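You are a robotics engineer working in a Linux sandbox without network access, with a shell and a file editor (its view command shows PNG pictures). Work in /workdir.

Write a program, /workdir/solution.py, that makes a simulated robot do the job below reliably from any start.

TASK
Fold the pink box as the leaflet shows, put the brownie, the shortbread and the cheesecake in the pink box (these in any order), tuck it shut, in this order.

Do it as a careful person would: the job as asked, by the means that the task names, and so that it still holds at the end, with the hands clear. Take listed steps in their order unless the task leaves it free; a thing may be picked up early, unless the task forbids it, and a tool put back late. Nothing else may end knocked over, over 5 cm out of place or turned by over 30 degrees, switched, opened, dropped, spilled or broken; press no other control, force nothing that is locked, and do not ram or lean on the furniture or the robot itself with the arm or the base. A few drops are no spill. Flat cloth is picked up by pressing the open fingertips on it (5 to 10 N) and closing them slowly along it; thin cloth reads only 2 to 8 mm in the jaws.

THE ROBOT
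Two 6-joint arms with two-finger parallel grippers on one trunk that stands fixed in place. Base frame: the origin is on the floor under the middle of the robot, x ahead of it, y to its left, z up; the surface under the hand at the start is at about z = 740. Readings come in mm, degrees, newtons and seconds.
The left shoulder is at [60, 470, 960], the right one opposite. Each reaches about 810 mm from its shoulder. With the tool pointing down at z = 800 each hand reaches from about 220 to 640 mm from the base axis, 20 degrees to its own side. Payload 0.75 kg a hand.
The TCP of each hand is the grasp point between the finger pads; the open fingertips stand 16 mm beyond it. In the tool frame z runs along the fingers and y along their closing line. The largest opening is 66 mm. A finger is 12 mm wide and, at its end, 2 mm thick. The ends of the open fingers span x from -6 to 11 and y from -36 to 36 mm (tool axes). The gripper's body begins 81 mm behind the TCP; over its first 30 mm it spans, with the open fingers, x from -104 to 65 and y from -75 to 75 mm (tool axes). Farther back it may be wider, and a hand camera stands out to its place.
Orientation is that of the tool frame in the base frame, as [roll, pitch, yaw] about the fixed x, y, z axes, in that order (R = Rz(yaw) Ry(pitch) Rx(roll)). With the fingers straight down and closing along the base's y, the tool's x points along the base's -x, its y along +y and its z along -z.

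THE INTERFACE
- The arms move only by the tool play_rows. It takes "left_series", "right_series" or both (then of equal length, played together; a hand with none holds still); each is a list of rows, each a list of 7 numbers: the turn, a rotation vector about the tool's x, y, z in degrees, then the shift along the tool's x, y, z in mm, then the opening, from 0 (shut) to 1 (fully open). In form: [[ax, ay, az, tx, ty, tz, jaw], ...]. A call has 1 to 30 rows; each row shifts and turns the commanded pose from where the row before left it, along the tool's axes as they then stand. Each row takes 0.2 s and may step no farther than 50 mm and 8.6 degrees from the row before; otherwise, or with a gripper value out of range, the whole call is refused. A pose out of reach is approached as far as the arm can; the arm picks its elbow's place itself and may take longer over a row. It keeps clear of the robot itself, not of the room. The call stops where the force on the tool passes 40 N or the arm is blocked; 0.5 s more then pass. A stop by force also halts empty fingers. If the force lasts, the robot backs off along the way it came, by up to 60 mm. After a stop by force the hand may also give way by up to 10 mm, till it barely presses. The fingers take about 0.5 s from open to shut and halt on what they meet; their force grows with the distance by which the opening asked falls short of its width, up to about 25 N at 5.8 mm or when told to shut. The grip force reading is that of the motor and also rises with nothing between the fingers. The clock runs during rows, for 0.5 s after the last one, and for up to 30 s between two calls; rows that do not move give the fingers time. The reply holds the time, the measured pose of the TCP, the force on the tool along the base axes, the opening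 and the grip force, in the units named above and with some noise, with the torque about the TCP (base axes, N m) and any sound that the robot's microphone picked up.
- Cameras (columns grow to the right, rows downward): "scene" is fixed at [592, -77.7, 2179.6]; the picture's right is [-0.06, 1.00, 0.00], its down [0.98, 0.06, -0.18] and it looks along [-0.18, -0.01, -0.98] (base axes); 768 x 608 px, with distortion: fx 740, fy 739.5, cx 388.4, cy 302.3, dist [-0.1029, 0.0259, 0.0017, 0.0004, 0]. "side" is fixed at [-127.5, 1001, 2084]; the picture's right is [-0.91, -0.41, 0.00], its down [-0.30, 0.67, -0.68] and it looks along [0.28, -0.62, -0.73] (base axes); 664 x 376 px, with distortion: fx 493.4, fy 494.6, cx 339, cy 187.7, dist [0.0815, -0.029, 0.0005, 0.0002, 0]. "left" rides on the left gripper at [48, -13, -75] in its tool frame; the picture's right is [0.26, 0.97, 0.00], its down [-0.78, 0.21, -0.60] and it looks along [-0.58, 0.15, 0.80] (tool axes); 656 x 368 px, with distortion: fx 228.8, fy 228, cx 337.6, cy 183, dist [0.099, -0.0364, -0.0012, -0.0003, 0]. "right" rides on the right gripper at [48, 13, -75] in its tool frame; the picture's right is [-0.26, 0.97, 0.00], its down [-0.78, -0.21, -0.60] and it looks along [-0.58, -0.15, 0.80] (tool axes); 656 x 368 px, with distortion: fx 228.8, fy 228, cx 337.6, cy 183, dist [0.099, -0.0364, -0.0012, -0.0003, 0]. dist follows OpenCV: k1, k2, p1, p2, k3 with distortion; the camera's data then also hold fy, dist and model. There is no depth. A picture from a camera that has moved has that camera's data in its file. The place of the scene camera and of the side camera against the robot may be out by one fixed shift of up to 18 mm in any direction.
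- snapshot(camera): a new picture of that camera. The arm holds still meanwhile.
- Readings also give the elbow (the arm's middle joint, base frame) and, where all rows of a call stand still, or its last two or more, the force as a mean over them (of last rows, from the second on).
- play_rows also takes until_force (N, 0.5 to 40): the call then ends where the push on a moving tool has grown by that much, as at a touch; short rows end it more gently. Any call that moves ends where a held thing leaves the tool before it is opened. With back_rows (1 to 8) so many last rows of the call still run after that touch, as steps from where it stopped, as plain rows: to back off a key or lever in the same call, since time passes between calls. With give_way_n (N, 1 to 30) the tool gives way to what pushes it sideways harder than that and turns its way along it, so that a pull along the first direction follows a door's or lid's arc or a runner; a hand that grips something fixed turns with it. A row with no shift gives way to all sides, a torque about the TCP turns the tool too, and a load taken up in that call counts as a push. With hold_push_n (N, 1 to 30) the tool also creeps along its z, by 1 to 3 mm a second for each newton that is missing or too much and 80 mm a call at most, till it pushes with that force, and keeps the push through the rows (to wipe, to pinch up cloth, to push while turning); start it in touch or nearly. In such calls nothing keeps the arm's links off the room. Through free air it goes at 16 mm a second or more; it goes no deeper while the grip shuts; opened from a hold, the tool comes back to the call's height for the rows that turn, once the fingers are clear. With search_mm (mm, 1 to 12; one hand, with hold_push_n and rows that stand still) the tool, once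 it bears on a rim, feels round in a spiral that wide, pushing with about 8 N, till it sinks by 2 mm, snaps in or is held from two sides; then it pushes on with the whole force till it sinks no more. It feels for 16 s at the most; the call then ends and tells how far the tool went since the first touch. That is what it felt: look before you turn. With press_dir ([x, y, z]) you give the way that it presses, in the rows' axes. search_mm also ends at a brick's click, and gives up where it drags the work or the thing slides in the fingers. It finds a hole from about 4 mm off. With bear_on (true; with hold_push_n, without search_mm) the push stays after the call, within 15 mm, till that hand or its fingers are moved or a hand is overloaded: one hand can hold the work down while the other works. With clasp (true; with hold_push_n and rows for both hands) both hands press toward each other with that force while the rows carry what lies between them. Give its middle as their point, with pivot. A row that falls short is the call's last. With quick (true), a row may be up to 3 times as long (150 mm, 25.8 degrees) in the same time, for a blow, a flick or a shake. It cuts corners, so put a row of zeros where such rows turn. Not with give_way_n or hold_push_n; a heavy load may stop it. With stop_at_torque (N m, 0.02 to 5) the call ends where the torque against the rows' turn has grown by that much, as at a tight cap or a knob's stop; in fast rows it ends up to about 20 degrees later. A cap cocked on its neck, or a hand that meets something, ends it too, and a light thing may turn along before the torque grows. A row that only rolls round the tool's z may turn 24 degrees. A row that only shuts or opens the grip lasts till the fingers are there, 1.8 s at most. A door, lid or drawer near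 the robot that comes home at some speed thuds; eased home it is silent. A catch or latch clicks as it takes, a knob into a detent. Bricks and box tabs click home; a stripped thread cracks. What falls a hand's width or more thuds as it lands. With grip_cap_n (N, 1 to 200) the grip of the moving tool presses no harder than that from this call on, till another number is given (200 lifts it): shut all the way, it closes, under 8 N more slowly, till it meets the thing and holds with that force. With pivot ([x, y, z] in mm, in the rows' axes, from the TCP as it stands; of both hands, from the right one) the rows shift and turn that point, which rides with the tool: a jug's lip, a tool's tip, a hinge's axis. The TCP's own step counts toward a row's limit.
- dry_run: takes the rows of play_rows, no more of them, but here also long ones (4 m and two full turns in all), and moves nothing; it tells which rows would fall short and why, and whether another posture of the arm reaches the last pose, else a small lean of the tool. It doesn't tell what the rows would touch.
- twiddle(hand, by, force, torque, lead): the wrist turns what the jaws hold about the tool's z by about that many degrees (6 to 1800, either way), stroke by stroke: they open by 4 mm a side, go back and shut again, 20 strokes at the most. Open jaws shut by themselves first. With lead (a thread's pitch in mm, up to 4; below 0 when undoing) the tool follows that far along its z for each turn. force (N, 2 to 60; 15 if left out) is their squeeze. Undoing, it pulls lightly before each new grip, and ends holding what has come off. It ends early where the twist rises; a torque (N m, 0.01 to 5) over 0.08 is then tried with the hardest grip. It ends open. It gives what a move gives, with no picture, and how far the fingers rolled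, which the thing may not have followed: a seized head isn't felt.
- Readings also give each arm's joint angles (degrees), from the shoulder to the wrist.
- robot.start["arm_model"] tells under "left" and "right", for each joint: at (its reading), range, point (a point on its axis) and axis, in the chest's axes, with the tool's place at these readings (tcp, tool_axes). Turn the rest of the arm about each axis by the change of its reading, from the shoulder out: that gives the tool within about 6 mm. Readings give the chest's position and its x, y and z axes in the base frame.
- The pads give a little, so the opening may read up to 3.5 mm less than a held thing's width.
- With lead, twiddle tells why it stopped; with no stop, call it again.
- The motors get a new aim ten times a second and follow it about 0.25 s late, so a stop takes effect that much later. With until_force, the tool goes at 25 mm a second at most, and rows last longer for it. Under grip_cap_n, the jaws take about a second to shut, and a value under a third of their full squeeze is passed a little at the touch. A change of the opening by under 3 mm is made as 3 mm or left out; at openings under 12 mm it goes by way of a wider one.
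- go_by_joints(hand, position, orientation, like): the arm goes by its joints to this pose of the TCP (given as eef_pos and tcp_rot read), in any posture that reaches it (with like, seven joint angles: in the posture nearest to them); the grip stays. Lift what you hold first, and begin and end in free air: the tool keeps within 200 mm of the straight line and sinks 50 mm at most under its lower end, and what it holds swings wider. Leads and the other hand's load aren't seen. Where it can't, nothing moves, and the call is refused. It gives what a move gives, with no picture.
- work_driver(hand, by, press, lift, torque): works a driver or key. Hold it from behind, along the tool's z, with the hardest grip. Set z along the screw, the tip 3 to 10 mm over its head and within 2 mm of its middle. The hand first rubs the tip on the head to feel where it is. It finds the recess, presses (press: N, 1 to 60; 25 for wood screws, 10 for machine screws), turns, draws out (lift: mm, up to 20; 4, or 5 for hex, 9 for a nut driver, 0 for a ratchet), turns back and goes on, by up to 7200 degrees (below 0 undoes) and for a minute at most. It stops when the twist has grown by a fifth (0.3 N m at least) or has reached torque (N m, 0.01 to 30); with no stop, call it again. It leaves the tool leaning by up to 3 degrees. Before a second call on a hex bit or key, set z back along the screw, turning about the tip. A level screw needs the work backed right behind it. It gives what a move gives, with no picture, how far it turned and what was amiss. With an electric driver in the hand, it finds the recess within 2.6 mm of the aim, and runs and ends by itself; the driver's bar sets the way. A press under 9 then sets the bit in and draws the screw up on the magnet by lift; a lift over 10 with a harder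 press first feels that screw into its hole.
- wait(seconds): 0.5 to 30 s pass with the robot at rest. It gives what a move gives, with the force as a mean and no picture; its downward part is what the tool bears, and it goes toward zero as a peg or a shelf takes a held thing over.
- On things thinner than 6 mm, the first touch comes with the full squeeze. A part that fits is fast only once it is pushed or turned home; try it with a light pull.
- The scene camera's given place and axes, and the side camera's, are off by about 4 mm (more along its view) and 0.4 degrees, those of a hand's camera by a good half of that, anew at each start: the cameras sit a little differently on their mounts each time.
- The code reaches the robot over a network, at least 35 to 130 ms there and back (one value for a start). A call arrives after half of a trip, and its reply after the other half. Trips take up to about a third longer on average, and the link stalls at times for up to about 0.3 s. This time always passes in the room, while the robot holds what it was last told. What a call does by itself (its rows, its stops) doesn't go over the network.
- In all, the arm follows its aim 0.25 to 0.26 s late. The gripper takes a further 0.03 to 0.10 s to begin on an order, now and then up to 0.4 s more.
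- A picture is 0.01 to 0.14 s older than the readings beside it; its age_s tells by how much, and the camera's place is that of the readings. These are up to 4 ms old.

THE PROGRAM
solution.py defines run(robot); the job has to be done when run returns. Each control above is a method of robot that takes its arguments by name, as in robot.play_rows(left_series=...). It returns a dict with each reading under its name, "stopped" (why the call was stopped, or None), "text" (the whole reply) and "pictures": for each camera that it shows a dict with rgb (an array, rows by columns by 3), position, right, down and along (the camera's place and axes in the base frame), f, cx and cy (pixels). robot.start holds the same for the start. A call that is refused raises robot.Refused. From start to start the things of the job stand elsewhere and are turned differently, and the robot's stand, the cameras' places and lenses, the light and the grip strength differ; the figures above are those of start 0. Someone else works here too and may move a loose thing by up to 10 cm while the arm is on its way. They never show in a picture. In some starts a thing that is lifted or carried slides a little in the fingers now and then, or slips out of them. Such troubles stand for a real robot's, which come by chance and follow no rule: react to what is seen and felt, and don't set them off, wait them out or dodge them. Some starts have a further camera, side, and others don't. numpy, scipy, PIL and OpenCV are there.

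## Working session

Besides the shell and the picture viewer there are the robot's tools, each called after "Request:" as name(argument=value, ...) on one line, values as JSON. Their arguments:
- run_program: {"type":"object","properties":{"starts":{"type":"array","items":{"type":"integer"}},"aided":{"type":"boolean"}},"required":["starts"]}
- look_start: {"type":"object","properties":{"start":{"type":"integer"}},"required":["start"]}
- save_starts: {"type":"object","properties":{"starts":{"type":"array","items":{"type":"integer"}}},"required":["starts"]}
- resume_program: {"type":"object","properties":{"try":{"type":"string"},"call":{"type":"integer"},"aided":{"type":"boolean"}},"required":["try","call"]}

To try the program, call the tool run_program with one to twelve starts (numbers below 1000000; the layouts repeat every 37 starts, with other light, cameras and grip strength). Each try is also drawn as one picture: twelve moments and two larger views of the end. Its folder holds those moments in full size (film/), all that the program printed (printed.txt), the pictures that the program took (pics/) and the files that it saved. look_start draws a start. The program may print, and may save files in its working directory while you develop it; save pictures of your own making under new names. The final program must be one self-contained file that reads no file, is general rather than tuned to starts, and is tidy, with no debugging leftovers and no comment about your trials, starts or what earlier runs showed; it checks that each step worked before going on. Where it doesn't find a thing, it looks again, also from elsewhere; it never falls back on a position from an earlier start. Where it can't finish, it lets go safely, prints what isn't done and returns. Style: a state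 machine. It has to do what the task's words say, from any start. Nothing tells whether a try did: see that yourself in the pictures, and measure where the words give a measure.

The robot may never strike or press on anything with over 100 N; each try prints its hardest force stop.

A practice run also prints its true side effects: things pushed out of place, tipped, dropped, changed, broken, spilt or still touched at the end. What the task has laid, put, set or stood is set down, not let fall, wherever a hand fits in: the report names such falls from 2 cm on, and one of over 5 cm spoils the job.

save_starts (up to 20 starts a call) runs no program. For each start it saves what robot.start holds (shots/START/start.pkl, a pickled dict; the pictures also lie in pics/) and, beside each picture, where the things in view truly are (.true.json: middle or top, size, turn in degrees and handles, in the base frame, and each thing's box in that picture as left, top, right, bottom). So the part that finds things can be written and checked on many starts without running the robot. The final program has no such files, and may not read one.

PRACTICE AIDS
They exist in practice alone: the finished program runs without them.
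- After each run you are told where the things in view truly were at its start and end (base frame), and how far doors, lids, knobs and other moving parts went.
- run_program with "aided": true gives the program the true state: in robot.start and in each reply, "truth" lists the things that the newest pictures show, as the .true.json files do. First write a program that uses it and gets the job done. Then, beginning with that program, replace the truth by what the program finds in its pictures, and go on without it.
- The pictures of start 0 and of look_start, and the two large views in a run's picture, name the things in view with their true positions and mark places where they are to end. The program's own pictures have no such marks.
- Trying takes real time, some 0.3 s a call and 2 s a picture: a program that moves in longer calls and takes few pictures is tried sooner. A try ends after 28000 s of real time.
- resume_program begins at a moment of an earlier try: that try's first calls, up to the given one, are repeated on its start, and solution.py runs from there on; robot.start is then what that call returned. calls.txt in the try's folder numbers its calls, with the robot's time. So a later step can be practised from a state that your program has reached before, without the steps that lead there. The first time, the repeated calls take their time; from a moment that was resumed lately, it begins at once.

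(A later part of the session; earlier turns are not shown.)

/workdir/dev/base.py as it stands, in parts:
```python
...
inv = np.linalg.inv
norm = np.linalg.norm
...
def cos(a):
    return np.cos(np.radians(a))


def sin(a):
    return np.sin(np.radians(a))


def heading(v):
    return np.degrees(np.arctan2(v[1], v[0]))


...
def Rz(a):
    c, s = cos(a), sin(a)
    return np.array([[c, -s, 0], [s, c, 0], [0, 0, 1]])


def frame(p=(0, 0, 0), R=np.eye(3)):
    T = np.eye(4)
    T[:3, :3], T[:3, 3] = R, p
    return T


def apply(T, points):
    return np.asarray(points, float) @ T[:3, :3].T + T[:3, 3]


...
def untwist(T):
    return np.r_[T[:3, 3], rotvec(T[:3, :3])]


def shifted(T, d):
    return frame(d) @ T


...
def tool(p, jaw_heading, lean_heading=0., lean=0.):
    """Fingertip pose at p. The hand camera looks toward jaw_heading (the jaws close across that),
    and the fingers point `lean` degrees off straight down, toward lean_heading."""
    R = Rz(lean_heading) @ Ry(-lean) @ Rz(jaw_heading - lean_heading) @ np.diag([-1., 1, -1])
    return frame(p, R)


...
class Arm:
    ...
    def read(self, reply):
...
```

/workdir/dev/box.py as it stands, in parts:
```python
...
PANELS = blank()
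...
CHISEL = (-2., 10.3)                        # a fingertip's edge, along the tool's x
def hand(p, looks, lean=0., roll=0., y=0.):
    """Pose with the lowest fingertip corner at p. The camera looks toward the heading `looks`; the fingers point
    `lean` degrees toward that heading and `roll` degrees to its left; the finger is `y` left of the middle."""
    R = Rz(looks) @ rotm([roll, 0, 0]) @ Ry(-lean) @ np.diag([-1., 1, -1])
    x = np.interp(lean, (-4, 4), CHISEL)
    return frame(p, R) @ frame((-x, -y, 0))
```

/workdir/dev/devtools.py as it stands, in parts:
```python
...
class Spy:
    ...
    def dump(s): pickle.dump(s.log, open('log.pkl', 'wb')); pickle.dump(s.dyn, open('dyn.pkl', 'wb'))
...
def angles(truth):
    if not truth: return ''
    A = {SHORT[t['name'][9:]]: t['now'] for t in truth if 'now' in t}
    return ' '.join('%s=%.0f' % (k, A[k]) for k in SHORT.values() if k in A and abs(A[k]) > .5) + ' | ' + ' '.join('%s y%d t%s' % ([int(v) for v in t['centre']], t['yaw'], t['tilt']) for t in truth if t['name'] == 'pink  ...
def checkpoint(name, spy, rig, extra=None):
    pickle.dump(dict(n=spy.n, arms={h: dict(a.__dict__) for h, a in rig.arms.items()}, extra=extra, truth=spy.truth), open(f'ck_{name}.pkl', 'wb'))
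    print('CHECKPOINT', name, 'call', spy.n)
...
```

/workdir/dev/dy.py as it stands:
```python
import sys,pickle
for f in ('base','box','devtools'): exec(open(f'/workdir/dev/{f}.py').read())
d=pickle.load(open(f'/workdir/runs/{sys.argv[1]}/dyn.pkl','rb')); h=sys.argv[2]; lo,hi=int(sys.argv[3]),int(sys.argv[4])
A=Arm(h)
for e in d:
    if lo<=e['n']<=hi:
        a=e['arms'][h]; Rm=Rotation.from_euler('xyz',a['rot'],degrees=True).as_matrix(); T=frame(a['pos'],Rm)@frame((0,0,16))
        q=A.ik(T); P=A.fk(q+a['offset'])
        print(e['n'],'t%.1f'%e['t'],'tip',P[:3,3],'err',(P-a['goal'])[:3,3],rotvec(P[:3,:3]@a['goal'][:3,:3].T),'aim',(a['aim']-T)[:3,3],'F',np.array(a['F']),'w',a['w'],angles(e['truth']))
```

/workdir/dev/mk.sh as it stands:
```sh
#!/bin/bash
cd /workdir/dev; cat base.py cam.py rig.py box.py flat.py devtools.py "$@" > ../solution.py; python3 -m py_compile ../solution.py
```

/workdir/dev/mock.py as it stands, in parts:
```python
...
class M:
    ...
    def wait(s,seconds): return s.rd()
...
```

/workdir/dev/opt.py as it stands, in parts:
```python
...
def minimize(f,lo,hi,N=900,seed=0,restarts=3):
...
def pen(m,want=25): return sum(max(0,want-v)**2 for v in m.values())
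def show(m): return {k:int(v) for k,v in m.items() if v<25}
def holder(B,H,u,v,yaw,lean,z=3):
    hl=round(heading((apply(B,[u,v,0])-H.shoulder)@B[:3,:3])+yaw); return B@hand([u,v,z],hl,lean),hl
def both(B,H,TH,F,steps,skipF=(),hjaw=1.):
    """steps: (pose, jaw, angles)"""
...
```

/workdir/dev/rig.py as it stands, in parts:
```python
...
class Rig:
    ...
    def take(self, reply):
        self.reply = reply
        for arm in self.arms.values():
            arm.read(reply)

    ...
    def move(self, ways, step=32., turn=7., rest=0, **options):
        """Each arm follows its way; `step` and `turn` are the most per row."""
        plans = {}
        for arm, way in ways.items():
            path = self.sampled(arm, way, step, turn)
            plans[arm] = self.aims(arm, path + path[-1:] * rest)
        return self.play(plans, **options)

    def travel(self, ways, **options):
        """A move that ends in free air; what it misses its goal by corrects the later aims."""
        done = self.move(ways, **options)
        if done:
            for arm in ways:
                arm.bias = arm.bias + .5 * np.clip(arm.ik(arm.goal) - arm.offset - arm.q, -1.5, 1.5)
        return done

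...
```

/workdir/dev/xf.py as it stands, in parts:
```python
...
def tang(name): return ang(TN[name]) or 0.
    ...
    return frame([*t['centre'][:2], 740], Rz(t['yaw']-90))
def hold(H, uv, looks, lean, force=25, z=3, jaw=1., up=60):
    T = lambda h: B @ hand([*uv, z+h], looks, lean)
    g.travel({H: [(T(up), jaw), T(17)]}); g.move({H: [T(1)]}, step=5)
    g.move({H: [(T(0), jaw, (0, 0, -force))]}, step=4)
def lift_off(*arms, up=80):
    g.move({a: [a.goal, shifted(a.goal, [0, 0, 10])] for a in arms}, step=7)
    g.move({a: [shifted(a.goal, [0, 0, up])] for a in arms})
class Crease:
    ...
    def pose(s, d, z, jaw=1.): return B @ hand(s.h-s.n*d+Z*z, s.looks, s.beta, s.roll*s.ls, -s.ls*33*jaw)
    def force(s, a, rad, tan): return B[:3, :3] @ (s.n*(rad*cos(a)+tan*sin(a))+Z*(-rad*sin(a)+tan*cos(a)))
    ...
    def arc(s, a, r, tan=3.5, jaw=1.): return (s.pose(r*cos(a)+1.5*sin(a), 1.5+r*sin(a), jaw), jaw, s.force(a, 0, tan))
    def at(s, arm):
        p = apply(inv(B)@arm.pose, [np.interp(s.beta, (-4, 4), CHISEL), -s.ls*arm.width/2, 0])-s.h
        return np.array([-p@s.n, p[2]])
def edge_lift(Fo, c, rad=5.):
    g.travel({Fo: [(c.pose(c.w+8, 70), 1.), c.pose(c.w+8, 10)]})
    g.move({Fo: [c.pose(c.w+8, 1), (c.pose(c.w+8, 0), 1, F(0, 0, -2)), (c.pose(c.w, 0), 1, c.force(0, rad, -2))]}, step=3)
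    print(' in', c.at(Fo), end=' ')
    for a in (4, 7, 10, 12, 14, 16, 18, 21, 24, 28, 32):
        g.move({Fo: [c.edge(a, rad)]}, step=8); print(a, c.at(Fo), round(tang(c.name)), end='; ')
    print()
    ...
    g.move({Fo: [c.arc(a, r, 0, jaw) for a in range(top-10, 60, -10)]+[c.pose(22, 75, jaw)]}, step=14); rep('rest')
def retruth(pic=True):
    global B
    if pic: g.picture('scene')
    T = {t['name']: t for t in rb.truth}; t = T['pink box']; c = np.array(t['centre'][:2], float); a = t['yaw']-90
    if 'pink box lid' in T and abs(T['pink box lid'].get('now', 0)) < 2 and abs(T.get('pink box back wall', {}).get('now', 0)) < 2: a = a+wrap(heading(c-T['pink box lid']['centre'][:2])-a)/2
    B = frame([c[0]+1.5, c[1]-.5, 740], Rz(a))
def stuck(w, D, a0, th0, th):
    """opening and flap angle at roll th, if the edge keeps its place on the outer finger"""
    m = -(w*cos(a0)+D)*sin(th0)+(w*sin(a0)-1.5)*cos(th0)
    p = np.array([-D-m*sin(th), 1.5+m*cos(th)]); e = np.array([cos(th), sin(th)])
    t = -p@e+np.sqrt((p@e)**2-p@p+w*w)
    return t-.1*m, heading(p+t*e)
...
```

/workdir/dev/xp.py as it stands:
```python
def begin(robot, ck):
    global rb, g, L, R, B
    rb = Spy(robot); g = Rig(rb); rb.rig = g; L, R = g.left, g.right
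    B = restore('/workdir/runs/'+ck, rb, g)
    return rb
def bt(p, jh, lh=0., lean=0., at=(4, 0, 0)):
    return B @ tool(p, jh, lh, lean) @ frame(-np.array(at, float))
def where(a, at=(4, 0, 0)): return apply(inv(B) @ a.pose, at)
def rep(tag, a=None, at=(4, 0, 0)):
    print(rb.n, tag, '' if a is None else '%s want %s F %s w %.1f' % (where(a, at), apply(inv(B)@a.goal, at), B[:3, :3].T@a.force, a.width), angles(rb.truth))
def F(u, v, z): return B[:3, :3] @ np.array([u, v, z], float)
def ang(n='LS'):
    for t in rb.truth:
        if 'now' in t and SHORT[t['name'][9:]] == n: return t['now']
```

```bash
cd /workdir; python3 - <<'EOF'
s=open('dev/xf.py').read()
s=s[:s.index('def edge_lift')]+s[s.index('def retruth'):s.index('def stuck')]
s=s[:s.index('def hold(')]+s[s.index('def lift_off'):]
s+='''def std(x, y): return frame([x, y, 740], Rz(90))
def hold(H, uv, looks, lean, to=None, force=22, z=3, jaw=1., up=70):
    global B
    T = lambda h: B @ hand([*uv, z+h], looks, lean)
    g.travel({H: [(T(up), jaw), T(12)]})
    if to is not None:
        g.move({H: [T(1), (T(0), jaw, (0, 0, -9))]}, step=4)
        d = apply(to, [*uv, 0])-apply(B, [*uv, 0]); f = 3*d/max(norm(d), 10)-9*Z; B = to
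        g.move({H: [(H.goal, jaw, f), (T(0), jaw, f)]}, step=10, turn=2)
    g.move({H: [(T(0), jaw, (0, 0, -force))]}, step=4)
def prise(A, name, along, ls, beta, top=30, cap=12, press=25, bias=6., w=None, turn=4):
    c = Crease(name, along, ls, beta, w); span = min(62, c.w+9); j = span/66
    def P(roll, out=0., z=0.): return B @ hand(c.h-c.n*(c.w+out)+Z*z, c.looks, beta, roll*ls, -ls*span/2)
    def Q(roll, z=0.): return B @ hand(c.h+c.n*(span-c.w+3)+Z*(3+z), c.looks, beta, roll*ls, ls*span/2)
    g.travel({A: [(P(6, 8, 70), j), P(6, 8, 12)]})
    g.move({A: [P(6, 8, 1), (P(6, 8), j, (0, 0, -3)), (P(6, -3), j, c.force(0, 3, -3)), (Q(3.3), j, c.force(0, 3, -6)), (Q(3.3), j, c.force(0, 3, -press))]}, step=4)
    f = c.force(0, bias, -press)
    g.move({A: [(Q(3.3), 0, f)]*3+[(Q(r), 0, f) for r in np.arange(3, -1, -.25)]}, step=50, grip_cap_n=cap); w0 = A.width
    g.move({A: [(Q(-top), max(0, w0-10)/66, f)]}, turn=turn)
    print(name, 'prise w', w0, A.width, g.reply[A.name+'_gripper_force'], 'ang', tang(name), 'F', B[:3, :3].T@A.force)
    g.move({A: [(Q(-top), None, (0, 0, -6)), (Q(-top), 1, (0, 0, -3)), (Q(-top), 1, (0, 0, -3)), (Q(-top, 6), 1), Q(-top/2, 50)]}, step=12); rep('prised')
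def push_over(A, name, along, ls, beta, top, a0=10., roll=10, pre=7., wait=10, log=True):
    c = Crease(name, along, ls, beta, roll=roll); w = c.w; phi = roll+6; r = w-13
    g.travel({A: [(c.pose(w+7, 70), 1.), c.pose(w+7, 12)]})
    g.move({A: [c.pose(w+7, 1), (c.pose(w-2, 1), 1, c.force(0, pre, 0))]}, step=4); print(' in', c.at(A), tang(name), end='; ')
    def pt(a):
        j = np.interp(a, (25, 60), (1, .5))
        if a >= 90-phi: return c.arc(a, r, 4.5, j)
        m = min((w*sin(a)-1)/cos(phi), 13)
        return (c.pose(w*cos(a)-m*sin(phi)+1, w*sin(a)-m*cos(phi), j), j, c.force(a, np.interp(a, (20, 60), (pre, 2)), 3.2))
    way = [pt(a) for a in np.arange(a0+4, top+1, 4)]
    for part in ((way[:4], way[4:9], way[9:16], way[16:]) if log else (way,)):
        g.move({A: part}, step=10); print(c.at(A), tang(name), end='; ')
    g.take(rb.wait(seconds=wait)); print(' held', tang(name))
    g.move({A: [c.arc(a, r, 0, .5) for a in range(int(top)-10, 60, -10)]+[c.pose(18, 70, .5)]}, step=14); rep('rest')
def home(*arms):
    g.travel({a: [shifted(a.goal, [0, 0, max(0, 850-a.goal[2, 3])]), tool([330, -250*a.side, 900], 0)] for a in arms})
'''
open('dev/xf.py','w').write(s)
EOF
cat > dev/f3.py <<'EOF'
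def run(robot):
    global B
    begin(robot, '022_start23/ck_cal.pkl')
    retruth()
    prise(R, 'far side', -50, 1, 14); home(R); retruth()
    hold(L, (45, 18), -91, 38, std(362, -59)); rep('held')
    push_over(R, 'far side', 0, 1, 27, 145)
    home(R); lift_off(L); home(L); retruth()
    hold(L, (45, -10), -165, 35, std(425, -59), force=9); lift_off(L); home(L); retruth(); rep('dragged')
    prise(R, 'near side', 0, -1, 12, top=28); home(R); retruth()
    hold(L, (113, -19), -183, 43, std(440, -59)); rep('held')
    push_over(R, 'near side', 69, -1, 20, 145)
    home(R); lift_off(L); home(L); retruth()
    rep('end')
    checkpoint('a', rb, g, B); rb.dump()
EOF
dev/mk.sh xp.py xf.py f3.py; python3 dev/mock.py 2>&1 | tail -3
```

```text
mock ok
```

Request:
resume_program(try="022_start23", call=37, aided=true)

```text
start 23: the program ran to its end; ended at 198 s after 57 calls; force stops 0; side effects: none; picture: runs/032_start23/film.png
truly, at the start (base frame, mm): pink box middle [396.0, -62.0, 741.0], turned 178.0 degrees; brownie middle [436.0, 206.0, 751.0], turned -148.0 degrees; pink box inside top [396.0, -64.0, 743.0], turned 178.0 degrees; shortbread middle [308.0, 267.0, 749.0], turned -5.0 degrees; cheesecake middle [529.0, 270.0, 751.0], turned 179.0 degrees; pink box right side middle [279.0, -57.0, 741.0], turned to 0.0 degrees (shut 90.0, open 0.0); pink box front wall middle [401.0, 60.0, 741.0], turned to -0.0 degrees (shut 90.0, open 0.0); pink box back wall middle [391.0, -184.0, 741.0], turned to -0.0 degrees (shut 90.0, open 0.0); pink box right front ear middle [284.0, 65.0, 741.0], turned to -0.0 degrees (shut 90.0, open 0.0); pink box right back ear middle [274.0, -179.0, 741.0], turned to 0.0 degrees (shut 90.0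, open 0.0); pink box wall top middle [402.0, 89.0, 741.0], turned to -0.0 degrees (shut 90.0, open 0.0); pink box left side middle [513.0, -67.0, 741.0], turned to 0.0 degrees (shut 90.0, open 0.0); pink box inner wall middle [404.0, 117.0, 741.0], turned to 0.0 degrees (shut 90.0, open 0.0); pink box left front ear middle [518.0, 55.0, 741.0], turned to -0.0 degrees (shut 90.0, open 0.0); pink box left back ear middle [508.0, -189.0, 741.0], turned to 0.0 degrees (shut 90.0, open 0.0); pink box lid middle [386.0, -301.0, 741.0], turned to 0.0 degrees (shut 90.0, open 0.0)
truly, at the end (base frame, mm): pink box middle [444.0, -54.0, 742.0], turned 179.0 degrees; brownie middle [436.0, 206.0, 751.0], turned -148.0 degrees; pink box inside top [444.0, -56.0, 743.0], turned 179.0 degrees; shortbread middle [308.0, 267.0, 749.0], turned -5.0 degrees; cheesecake middle [529.0, 270.0, 751.0], turned 179.0 degrees; pink box right back ear middle [346.0, -175.0, 767.0], turned to -0.9 degrees (shut 90.0, open 0.0); pink box right lid wing middle [334.0, -296.0, 742.0], turned to 0.0 degrees (shut 90.0, open 0.0); pink box lid middle [442.0, -294.0, 741.0], turned to 0.1 degrees (shut 90.0, open 0.0); pink box back wall middle [443.0, -177.0, 742.0], turned to -0.2 degrees (shut 90.0, open 0.0); pink box right front ear middle [348.0, 69.0, 766.0], turned to -1.0 degrees (shut 90.0, open 0.0); pink box right side middle [348.0, -53.0, 767.0], turned to 79.7 degrees (shut 90.0, open 0.0); pink box inner wall middle [446.0, 125.0, 742.0], turned to 0.0 degrees (shut 90.0, open 0.0); pink box lid flap middle [441.0, -406.0, 742.0], turned to 0.0 degrees (shut 90.0, open 0.0); pink box wall top middle [445.0, 97.0, 742.0], turned to 0.1 degrees (shut 90.0, open 0.0); pink box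 front wall middle [445.0, 68.0, 741.0], turned to 0.0 degrees (shut 90.0, open 0.0); pink box left lid wing middle [549.0, -298.0, 742.0], turned to 0.1 degrees (shut 90.0, open 0.0)
truly, parts that move: pink box right side turns from 90 (shut) to 0 (open) degrees: 0 at the start, 0 to 135 on the way, 79.7 at the end; pink box front wall turns from 90 (shut) to 0 (open) degrees: -0 at the start, -0 to 0.5 on the way, 0 at the end; pink box back wall turns from 90 (shut) to 0 (open) degrees: -0 at the start, -0.7 to 0.2 on the way, -0.2 at the end; pink box right front ear turns from 90 (shut) to 0 (open) degrees: -0 at the start, -1 to 0.2 on the way, -1 at the end; pink box right back ear turns from 90 (shut) to 0 (open) degrees: 0 at the start, -0.9 to 0 on the way, -0.9 at the end; pink box wall top turns from 90 (shut) to 0 (open) degrees: -0 at the start, -0 to 0.1 on the way, 0.1 at the end; pink box left side turns from 90 (shut) to 0 (open) degrees: 0 at the start, 0 to 36.8 on the way, 11.6 at the end; pink box inner wall turns from 90 (shut) to 0 (open) degrees: 0 at the start, 0 to 0 on the way, 0 at the end
far side prise w 58.6 55.8 8.9 ang 36.8 F [  5.3 -10.7  20.7]
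43 prised  LS=14 | [386, -62, 741] y177 t0
49 held  LS=14 | [369, -55, 741] y180 t0
 in [45.6  4. ] 0.0; [29.1  5.2] 3.4; [16.4 13. ] 7.6; [ 0.3 32.9] 7.6; [-38.7  15.3] 7.6;  held 7.6
57 rest  LS=8 | [369, -55, 741] y180 t0
70 dragged   | [407, -64, 741] y178 t0
near side prise w 51.4 49.8 9.7 ang 31.9 F [-3.1  9.4 19.2]
75 prised  LS=8 RS=11 | [417, -63, 742] y177 t0
81 held  LS=8 RS=11 | [427, -62, 742] y178 t0
 in [48.9  1.9] 12.3; [45.2  7.4] 18.5; [37.6 17.1] 30.2; [27. 29.] 46.9; [-28.4  27. ] 131.4;  held 135.0
89 rest  LS=12 RS=80 lb=2 rb=-1 rf=-1 | [444, -54, 742] y179 t0
94 end  RS=80 rb=-1 rf=-1 | [444, -54, 742] y179 t0
CHECKPOINT a call 94
```

```bash
cd /workdir; python3 - <<'EOF'
s=open('dev/xf.py').read()
a=s.index('def hold('); b=s.index('def prise')
s=s[:a]+'''def planar(T): return frame([T[0, 3], T[1, 3], 740], Rz(heading(T[:, 0])))
def hold(H, uv, looks, lean, to=None, force=22, z=3, jaw=1., up=70):
    global B
    h0 = hand([*uv, z], looks, lean); T = lambda h, B_: shifted(B_@h0, [0, 0, h]); tip = np.r_[CHISEL[1], 0, 0]
    g.travel({H: [(T(up, B), jaw), T(12, B)]})
    g.move({H: [T(1, B), (T(0, B), jaw, (0, 0, -9))]}, step=4)
    def flat(): return frame(np.r_[apply(H.pose, tip)[:2], 740], Rz(heading(H.pose[:, 1])))
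    rel = inv(flat())@B; aim = B
    if to is not None:
        aim = to
        for k in range(3):
            d = apply(to, [*uv, 0])-apply(B, [*uv, 0]); f = 4*d/max(norm(d), 10)-9*Z
            g.move({H: [(H.goal, jaw, f), (T(0, aim), jaw, f)]}, step=12, turn=2); B = flat()@rel
            e = untwist(inv(B)@to); print('  drag left', e[[0, 1, 5]], angles(rb.truth).split('|')[1], B[:2, 3])
            if norm(e[:2]) < 5 and abs(e[5]) < 1.5: break
            aim = to@inv(B)@aim
    g.move({H: [(T(0, B), jaw, (0, 0, -force))]}, step=4); B = flat()@rel
'''+s[b:]
s+='''def ear(A, name, top=140, r=42, z=30, looks=None, lean=0, lh=0, wait=10):
    p = PANELS[name]; t = p.out[0]; sd = -1 if 'far' in name else 1
    wall = 80.; v0 = sd*(91.5+(z+8)*cos(wall)); piv = np.array([93.2*t, v0, 0])
    def P(a, dz=0., gap=0.): 
        e = np.array([t*cos(a), -sd*sin(a), 0]); nrm = np.array([t*sin(a), sd*cos(a), 0])
        return B @ tool(piv+e*r+nrm*(6+gap)+Z*(z+dz), looks, lh, lean) @ frame((-4, 0, 0))
    g.travel({A: [(P(0, 70, 16), 0.), P(0, 0, 16)]})
    for part in (range(0, 46, 9), range(54, 91, 9), range(99, top+1, 9)):
        g.move({A: [P(a) for a in part]}, step=12); print(name, where(A), tang(name), tang(name.split()[0]+' side'), end='; ')
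    g.take(rb.wait(seconds=wait))
    g.move({A: [P(a) for a in range(top-10, 60, -10)]+[P(60, 70)]}, step=14); rep('rest')
'''
open('dev/xf.py','w').write(s)
EOF
cat > dev/f3.py <<'EOF'
def run(robot):
    global B
    begin(robot, '022_start23/ck_cal.pkl')
    retruth()
    prise(R, 'far side', -50, 1, 14); home(R); retruth()
    hold(L, (45, 18), -91, 38, std(362, -59)); rep('held')
    push_over(R, 'far side', 0, 1, 27, 145)
    home(R); lift_off(L); home(L); retruth()
    hold(L, (45, -10), -165, 35, std(425, -59), force=9); lift_off(L); home(L); retruth(); rep('dragged')
    prise(R, 'near side', 0, -1, 12, top=28); home(R); retruth()
    hold(L, (113, -19), -183, 43, std(440, -59)); rep('held')
    push_over(R, 'near side', 69, -1, 20, 145)
    home(R); lift_off(L); home(L); retruth()
    rep('end')
    checkpoint('a', rb, g, B); rb.dump()
EOF
dev/mk.sh xp.py xf.py f3.py; python3 dev/mock.py 2>&1 | tail -3
cat > dev/s4.py <<'EOF'
exec(open('/workdir/dev/opt.py').read())
import sys
def ear_pose(name,a,r,z,looks,lean,lh,gap=0,follow=0):
    p=PANELS[name]; t=p.out[0]; sd=-1 if 'far' in name else 1; piv=np.array([93.2*t,sd*(91.5+(z+8)*cos(80)),0])
    e=np.array([t*cos(a),-sd*sin(a),0]); nrm=np.array([t*sin(a),sd*cos(a),0])
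    return tool(piv+e*r+nrm*(6+gap)+Z*z,looks,lh,lean)@frame((-4,0,0))
def search(name,F,H,ang,xr,yr):
    def f(x):
        B=frame([x[7],x[8],740],Rz(90)); TH,hl=holder(B,H,*x[3:7])
        out=heading((apply(B,ear_pose(name,70,42,30,0,0,0)[:3,3])-F.shoulder)@B[:3,:3])
        steps=[(B@ear_pose(name,a,42,30,out+x[0],x[1],out+x[2],gp),0,{**ang,name:a}) for a,gp in ((0,16),(45,0),(90,0),(140,0))]
        m=both(B,H,TH,F,steps,(name,))
        return pen(m)+(3000 if len(m)<3 else 0)+.1*x[1]**2+.003*x[0]**2+.01*(x[7]-410)**2+.01*(x[8]+60)**2,(m,hl,out)
    s,x,(m,hl,out)=minimize(f,[-90,0,-60,-280,-60,-60,0,xr[0],yr[0]],[90,30,60,190,60,60,43,xr[1],yr[1]],1200)
    print(name,F.name,'cost %.0f'%s,'looks %.0f lean %.0f lh %.0f'%(out+x[0],x[1],out+x[2]),'hold',x[3:5],hl,x[6],'box',x[7:],show(m),flush=True)
ang={'far side':80,'near side':80}
for name in (['far back ear','near back ear'] if sys.argv[1]=='a' else ['far front ear','near front ear']):
    for F,H in ((R,L),(L,R)): search(name,F,H,ang,(380,440),(-70,-20))
EOF
export OMP_NUM_THREADS=1; (python3 dev/s4.py a > /tmp/a.txt &  python3 dev/s4.py b > /tmp/b.txt; wait); cat /tmp/a.txt /tmp/b.txt
```

```text
mock ok

far back ear right cost 0 looks -54 lean 0 lh -14 hold [178. -20.] -97 2.0 box [410. -60.] {}
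far back ear left cost 106684 looks -147 lean 0 lh -115 hold [-176.  -10.] -95 19.0 box [410. -60.] {'roomF': -297}
near back ear right cost 0 looks -44 lean 0 lh 4 hold [185. -45.] -85 16.0 box [410. -60.] {}
near back ear left cost 89 looks -138 lean 26 lh -168 hold [-267.  -60.] -22 22.0 box [394. -20.] {'roomF': 23, 'plat': 24, 'Fbox': 24}
far front ear right cost 1671 looks 9 lean 30 lh -35 hold [-55.  15.] -143 29.0 box [380. -70.] {'roomH': 21, 'roomF': 14, 'hh': -12, 'Hbox': 16, 'Fbox': 23}
far front ear left cost 8 looks -136 lean 7 lh -138 hold [-95.  21.] 13 18.0 box [398. -48.] {'roomF': 24}
near front ear right cost 4 looks -27 lean 6 lh -38 hold [190. -58.] -181 42.0 box [407. -60.] {}
near front ear left cost 0 looks -145 lean 0 lh -183 hold [-280.   21.] -9 14.0 box [411. -60.] {}
```

Request:
resume_program(try="022_start23", call=37, aided=true)

```text
start 23: the program ran to its end; ended at 199 s after 59 calls; force stops 0; side effects: none; picture: runs/033_start23/film.png
truly, at the start (base frame, mm): pink box middle [396.0, -62.0, 741.0], turned 178.0 degrees; brownie middle [436.0, 206.0, 751.0], turned -148.0 degrees; pink box inside top [396.0, -64.0, 743.0], turned 178.0 degrees; shortbread middle [308.0, 267.0, 749.0], turned -5.0 degrees; cheesecake middle [529.0, 270.0, 751.0], turned 179.0 degrees; pink box right side middle [279.0, -57.0, 741.0], turned to 0.0 degrees (shut 90.0, open 0.0); pink box front wall middle [401.0, 60.0, 741.0], turned to -0.0 degrees (shut 90.0, open 0.0); pink box back wall middle [391.0, -184.0, 741.0], turned to -0.0 degrees (shut 90.0, open 0.0); pink box right front ear middle [284.0, 65.0, 741.0], turned to -0.0 degrees (shut 90.0, open 0.0); pink box right back ear middle [274.0, -179.0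, 741.0], turned to 0.0 degrees (shut 90.0, open 0.0); pink box wall top middle [402.0, 89.0, 741.0], turned to -0.0 degrees (shut 90.0, open 0.0); pink box left side middle [513.0, -67.0, 741.0], turned to 0.0 degrees (shut 90.0, open 0.0); pink box inner wall middle [404.0, 117.0, 741.0], turned to 0.0 degrees (shut 90.0, open 0.0); pink box left front ear middle [518.0, 55.0, 741.0], turned to -0.0 degrees (shut 90.0, open 0.0); pink box left back ear middle [508.0, -189.0, 741.0], turned to 0.0 degrees (shut 90.0, open 0.0); pink box lid middle [386.0, -301.0, 741.0], turned to 0.0 degrees (shut 90.0, open 0.0)
truly, at the end (base frame, mm): pink box middle [442.0, -59.0, 742.0], turned 178.0 degrees; brownie middle [436.0, 206.0, 751.0], turned -148.0 degrees; pink box inside top [442.0, -61.0, 743.0], turned 178.0 degrees; shortbread middle [308.0, 267.0, 749.0], turned -5.0 degrees; cheesecake middle [529.0, 270.0, 751.0], turned 179.0 degrees; pink box right back ear middle [332.0, -178.0, 762.0], turned to 0.1 degrees (shut 90.0, open 0.0); pink box right lid wing middle [328.0, -299.0, 742.0], turned to 0.1 degrees (shut 90.0, open 0.0); pink box lid middle [435.0, -299.0, 741.0], turned to 0.1 degrees (shut 90.0, open 0.0); pink box back wall middle [439.0, -182.0, 742.0], turned to -0.1 degrees (shut 90.0, open 0.0); pink box right front ear middle [339.0, 66.0, 762.0], turned to 0.0 degrees (shut 90.0, open 0.0); pink box right side middle [336.0, -56.0, 762.0], turned to 53.6 degrees (shut 90.0, open 0.0); pink box inner wall middle [448.0, 120.0, 742.0], turned to 0.1 degrees (shut 90.0, open 0.0); pink box lid flap middle [432.0, -411.0, 742.0], turned to 0.0 degrees (shut 90.0, open 0.0); pink box wall top middle [447.0, 92.0, 742.0], turned to 0.3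 degrees (shut 90.0, open 0.0); pink box left lid wing middle [542.0, -305.0, 742.0], turned to 0.0 degrees (shut 90.0, open 0.0); pink box front wall middle [446.0, 63.0, 741.0], turned to 0.0 degrees (shut 90.0, open 0.0)
truly, parts that move: pink box right side turns from 90 (shut) to 0 (open) degrees: 0 at the start, 0 to 93.6 on the way, 53.6 at the end; pink box front wall turns from 90 (shut) to 0 (open) degrees: -0 at the start, -0 to 1 on the way, 0 at the end; pink box back wall turns from 90 (shut) to 0 (open) degrees: -0 at the start, -1.4 to 0.2 on the way, -0.1 at the end; pink box right front ear turns from 90 (shut) to 0 (open) degrees: -0 at the start, -0 to -0 on the way, 0 at the end; pink box right back ear turns from 90 (shut) to 0 (open) degrees: 0 at the start, 0 to 0.1 on the way, 0.1 at the end; pink box wall top turns from 90 (shut) to 0 (open) degrees: -0 at the start, -0 to 0.3 on the way, 0.3 at the end; pink box left side turns from 90 (shut) to 0 (open) degrees: 0 at the start, 0 to 36.4 on the way, 10.4 at the end; pink box inner wall turns from 90 (shut) to 0 (open) degrees: 0 at the start, 0 to 0.1 on the way, 0.1 at the end
far side prise w 57.9 55.5 9.7 ang 36.4 F [ 3.2 -9.6 22.3]
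43 prised  LS=14 | [386, -62, 741] y177 t0
  drag left [-3.8  5.3 -0.9]  [369, -57, 741] y179 t0 [367.2 -55.1]
  drag left [-4.1  4.3 -0.9]  [369, -57, 741] y179 t0 [366.3 -54.9]
  drag left [ 2.3 -2.7  0.7]  [363, -62, 741] y180 t0 [359.3 -61.2]
51 held  LS=14 | [363, -62, 741] y180 t0
 in [45.7  3.8] 0.0; [29.   5.8] 4.4; [15.5 15.5] 7.4; [-0.4 33.8] 7.4; [-39.9  15.5] 7.4;  held 7.4
59 rest  LS=7 | [362, -61, 741] y180 t0
  drag left [ 2.1 -3.4  0.2]  [412, -65, 741] y177 t0 [421.6 -61.1]
72 dragged   | [412, -65, 741] y177 t0
near side prise w 49.9 49.0 9.5 ang 30.9 F [-1.4  7.2 18.4]
77 prised  LS=8 RS=10 | [420, -64, 741] y177 t0
  drag left [ 2.8 -2.3  0.6]  [432, -62, 741] y178 t0 [437.7 -61.8]
83 held  LS=8 RS=10 | [433, -61, 741] y178 t0
 in [48.7  1.6] 10.1; [47.1  4.5] 13.4; [39.9 15. ] 26.1; [26.6 28.9] 44.5; [-8.5 20.4] 90.4;  held 93.6
91 rest  BW=-1 LS=10 RS=54 | [444, -58, 742] y178 t0
96 end  RS=54 | [442, -59, 742] y178 t0
CHECKPOINT a call 96
```

```bash
cd /workdir; python3 dev/dy.py 033_start23 right 84 91; python3 dev/dy.py 033_start23 left 83 91;  python3 dev/dy.py 032_start23 right 82 89; python3 dev/dy.py 032_start23 left 81 89
```

```text
84 t164.1 tip [320.3  18.1 758. ] err [-1.2 -1.2 -3.2] [-0.6  0.3 -0.1] aim [-3.1 -2.7 -6.5] F [-0.3 -0.7  1.5] w 65.8 LS=8 RS=10 | [433, -61, 742] y178 t0
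85 t165.9 tip [330.9  17.4 750.8] err [ 0.4 -1.8  0.6] [-0.2 -0.   0. ] aim [23.6 -7.  -0.5] F [-10.2  -6.7   2. ] w 65.9 LS=8 RS=10 | [433, -61, 742] y178 t0
86 t167.2 tip [332.6  17.4 753.4] err [-3.2 -1.8 -5.6] [-0.7  0.3  0.3] aim [29.7 -3.7 17.8] F [-8.6 -2.5 -3.1] w 65.9 LS=8 RS=13 | [435, -61, 742] y178 t0
87 t169.2 tip [331.3  16.9 762.2] err [-5.6 -2.2 -9.6] [-1.2  0.8  0.5] aim [25.5 -1.7 19.6] F [-8.4 -1.6 -3. ] w 48.8 LS=8 RS=26 | [439, -61, 742] y178 t0
88 t171.2 tip [337.6  20.7 774.8] err [-13.9   1.8  -9.7] [-1.4  1.   1.3] aim [31.7 -5.6 16. ] F [-11.8  -6.5   2. ] w 34.7 BW=-1 FW=1 LS=8 RS=44 | [443, -58, 743] y178 t1
89 t175.2 tip [372.5  27.3 766.5] err [-20.1   8.9  -4.8] [-0.3  1.   1.6] aim [ 29.9 -16.6  -3.3] F [-12.7  -7.1   4.9] w 34.2 LS=10 RS=90 | [443, -58, 742] y178 t0
90 t185.7 tip [373.9  27.6 766.4] err [-18.7   9.2  -4.9] [-0.3  1.   1.5] aim [ 28.5 -16.9  -3.2] F [-11.1  -4.5   5.4] w 34.2 LS=10 RS=94 | [444, -58, 742] y178 t0
91 t188.5 tip [343.9  19.3 812.3] err [-1.6  0.3 -4.1] [-0.3 -0.  -0.1] aim [ 2.8  3.4 12.4] F [-0.6  0.  -3. ] w 33.1 BW=-1 LS=10 RS=54 | [444, -58, 742] y178 t0
83 t160.3 tip [460.2  44.8 748.1] err [ 2.9  1.3 -1.9] [ 0.2  0.2 -0. ] aim [-13.5   4.6 -22.5] F [-6.8  6.4 18.1] w 65.9 LS=8 RS=10 | [433, -61, 741] y178 t0
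84 t164.1 tip [460.3  44.8 748.1] err [ 2.9  1.3 -1.9] [ 0.2  0.2 -0.2] aim [-13.6   4.6 -22.5] F [-7.   6.3 17.2] w 65.8 LS=8 RS=10 | [433, -61, 742] y178 t0
85 t165.9 tip [460.7  44.7 748.1] err [ 3.4  1.2 -1.9] [ 0.2  0.1 -0.1] aim [-14.    4.7 -22.5] F [-4.3  3.7 15.8] w 65.8 LS=8 RS=10 | [433, -61, 742] y178 t0
86 t167.2 tip [461.8  44.5 748.1] err [ 4.4  1.  -1.9] [ 0.2 -0.  -0.1] aim [-15.1   4.9 -22.5] F [-1.   2.3 15.3] w 65.9 LS=8 RS=13 | [435, -61, 742] y178 t0
87 t169.2 tip [465.   45.8 748.4] err [ 7.7  2.3 -1.7] [ 0.2 -0.2  0.5] aim [-18.3   3.6 -22.7] F [ 0.6  1.1 14.1] w 65.8 LS=8 RS=26 | [439, -61, 742] y178 t0
88 t171.2 tip [468.7  49.  748.3] err [11.4  5.5 -1.8] [ 0.2 -0.3  1. ] aim [-22.    0.4 -22.6] F [ 2.9  2.5 12.5] w 65.4 BW=-1 FW=1 LS=8 RS=44 | [443, -58, 743] y178 t1
89 t175.2 tip [468.8  49.  748.3] err [11.5  5.5 -1.8] [ 0.2 -0.2  0.9] aim [-22.1   0.4 -22.6] F [ 2.3  1.8 13.5] w 65.4 LS=10 RS=90 | [443, -58, 742] y178 t0
90 t185.7 tip [469.   49.1 748.3] err [11.7  5.6 -1.8] [ 0.2 -0.2  0.9] aim [-22.3   0.3 -22.6] F [ 2.1  1.1 14.3] w 65.4 LS=10 RS=94 | [444, -58, 742] y178 t0
91 t188.5 tip [468.9  49.  748.3] err [11.5  5.5 -1.8] [ 0.1 -0.2  0.9] aim [-22.2   0.5 -22.6] F [ 0.7  2.  14. ] w 65.4 BW=-1 LS=10 RS=54 | [444, -58, 742] y178 t0
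82 t163.1 tip [321.   18.5 760. ] err [-1.2 -1.2 -1.2] [-0.7  0.1  0.1] aim [-2.4 -3.7 -6.4] F [-0.1 -0.3  2.7] w 65.4 LS=8 RS=11 | [427, -62, 741] y178 t0
83 t164.8 tip [331.4  19.8 751. ] err [0.2 0.2 0.8] [-0.2  0.1  0. ] aim [24.5 -9.8  0.6] F [-10.3  -5.4   3. ] w 65.9 LS=8 RS=12 | [435, -59, 742] y179 t0
84 t166.2 tip [335.1  20.4 756.3] err [-1.4  0.7 -2.8] [-0.6  0.3  0.2] aim [28.6 -7.1 16.3] F [-6.   0.2 -3.5] w 65.9 LS=8 RS=18 | [438, -57, 742] y179 t0
85 t168.1 tip [333.4  20.1 764.2] err [-4.3  0.4 -7.6] [-0.9  0.6  0.7] aim [25.  -5.4 18.8] F [-5.7  3.5 -5.1] w 47.0 LS=10 RS=30 lb=1 | [442, -56, 742] y180 t0
86 t170.1 tip [337.8  21.7 774.9] err [-14.3   2.   -9.6] [-1.2  1.   1.2] aim [32.6 -7.1 16.2] F [-9.7 -1.7 -0.1] w 34.6 BW=-1 LS=11 RS=47 lb=2 | [444, -55, 742] y180 t0
87 t174.1 tip [392.8  23.4 773.5] err [-0.6  3.7  2.1] [ 0.2 -0.2 -0.2] aim [ 10.9 -12.6  -9. ] F [-7.3 -2.7  6.4] w 33.4 LS=12 RS=131 lb=3 | [444, -54, 742] y179 t0
88 t184.6 tip [394.4  23.2 772. ] err [1.1 3.5 0.6] [ 0.2 -0.2 -0.3] aim [  9.3 -12.4  -7.5] F [-5.2 -1.6  5.3] w 33.6 LS=12 RS=135 lb=3 rb=-1 rf=-1 | [444, -54, 742] y179 t0
89 t187.4 tip [347.5  18.  810.2] err [ 1.3 -1.7 -6.1] [-0.5  0.   0.4] aim [ 0.5  4.3 15.6] F [-0.7 -1.  -3.8] w 33.3 LS=12 RS=80 lb=2 rb=-1 rf=-1 | [444, -54, 742] y179 t0
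81 t159.3 tip [454.9  43.9 748.4] err [-3.7 -2.5 -1.6] [ 0.3  0.1 -0.5] aim [ -4.   11.5 -18.5] F [-1.8 -0.7 11.6] w 65.9 LS=8 RS=11 | [427, -62, 742] y178 t0
82 t163.1 tip [455.   43.9 748.4] err [-3.6 -2.5 -1.6] [ 0.2  0.1 -0.5] aim [ -4.1  11.5 -18.6] F [-2.4 -0.2 11.1] w 65.9 LS=8 RS=11 | [427, -62, 741] y178 t0
83 t164.8 tip [460.2  47.9 748.2] err [ 1.6  1.4 -1.8] [ 0.2 -0.   0.3] aim [ -9.3   7.5 -18.4] F [-0.1 -0.9 10.7] w 65.8 LS=8 RS=12 | [435, -59, 742] y179 t0
84 t166.2 tip [462.5  49.3 748.2] err [ 3.9  2.8 -1.8] [ 0.2 -0.1  0.7] aim [-11.6   6.1 -18.4] F [ 1.2  0.  10.1] w 65.8 LS=8 RS=18 | [438, -57, 742] y179 t0
85 t168.1 tip [465.1  51.5 748.6] err [ 6.5  5.  -1.5] [ 0.2 -0.2  1.2] aim [-14.3   3.9 -18.7] F [0.5 0.5 9.7] w 65.8 LS=10 RS=30 lb=1 | [442, -56, 742] y180 t0
86 t170.1 tip [466.7  52.6 748.4] err [ 8.1  6.1 -1.7] [ 0.2 -0.2  1.3] aim [-15.8   2.8 -18.5] F [ 3.1  0.6 10.9] w 65.6 BW=-1 LS=11 RS=47 lb=2 | [444, -55, 742] y180 t0
87 t174.1 tip [467.2  53.1 748.4] err [ 8.6  6.6 -1.7] [ 0.2 -0.2  1.4] aim [-16.3   2.3 -18.5] F [ 1.5 -0.5 10.3] w 65.6 LS=12 RS=131 lb=3 | [444, -54, 742] y179 t0
88 t184.6 tip [467.2  53.1 748.4] err [ 8.6  6.6 -1.7] [ 0.2 -0.2  1.4] aim [-16.3   2.3 -18.5] F [ 2.2  1.  11.1] w 65.6 LS=12 RS=135 lb=3 rb=-1 rf=-1 | [444, -54, 742] y179 t0
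89 t187.4 tip [467.1  53.1 748.4] err [ 8.5  6.6 -1.6] [ 0.2 -0.1  1.3] aim [-16.2   2.3 -18.6] F [ 0.8  1.2 12.2] w 65.6 LS=12 RS=80 lb=2 rb=-1 rf=-1 | [444, -54, 742] y179 t0
```

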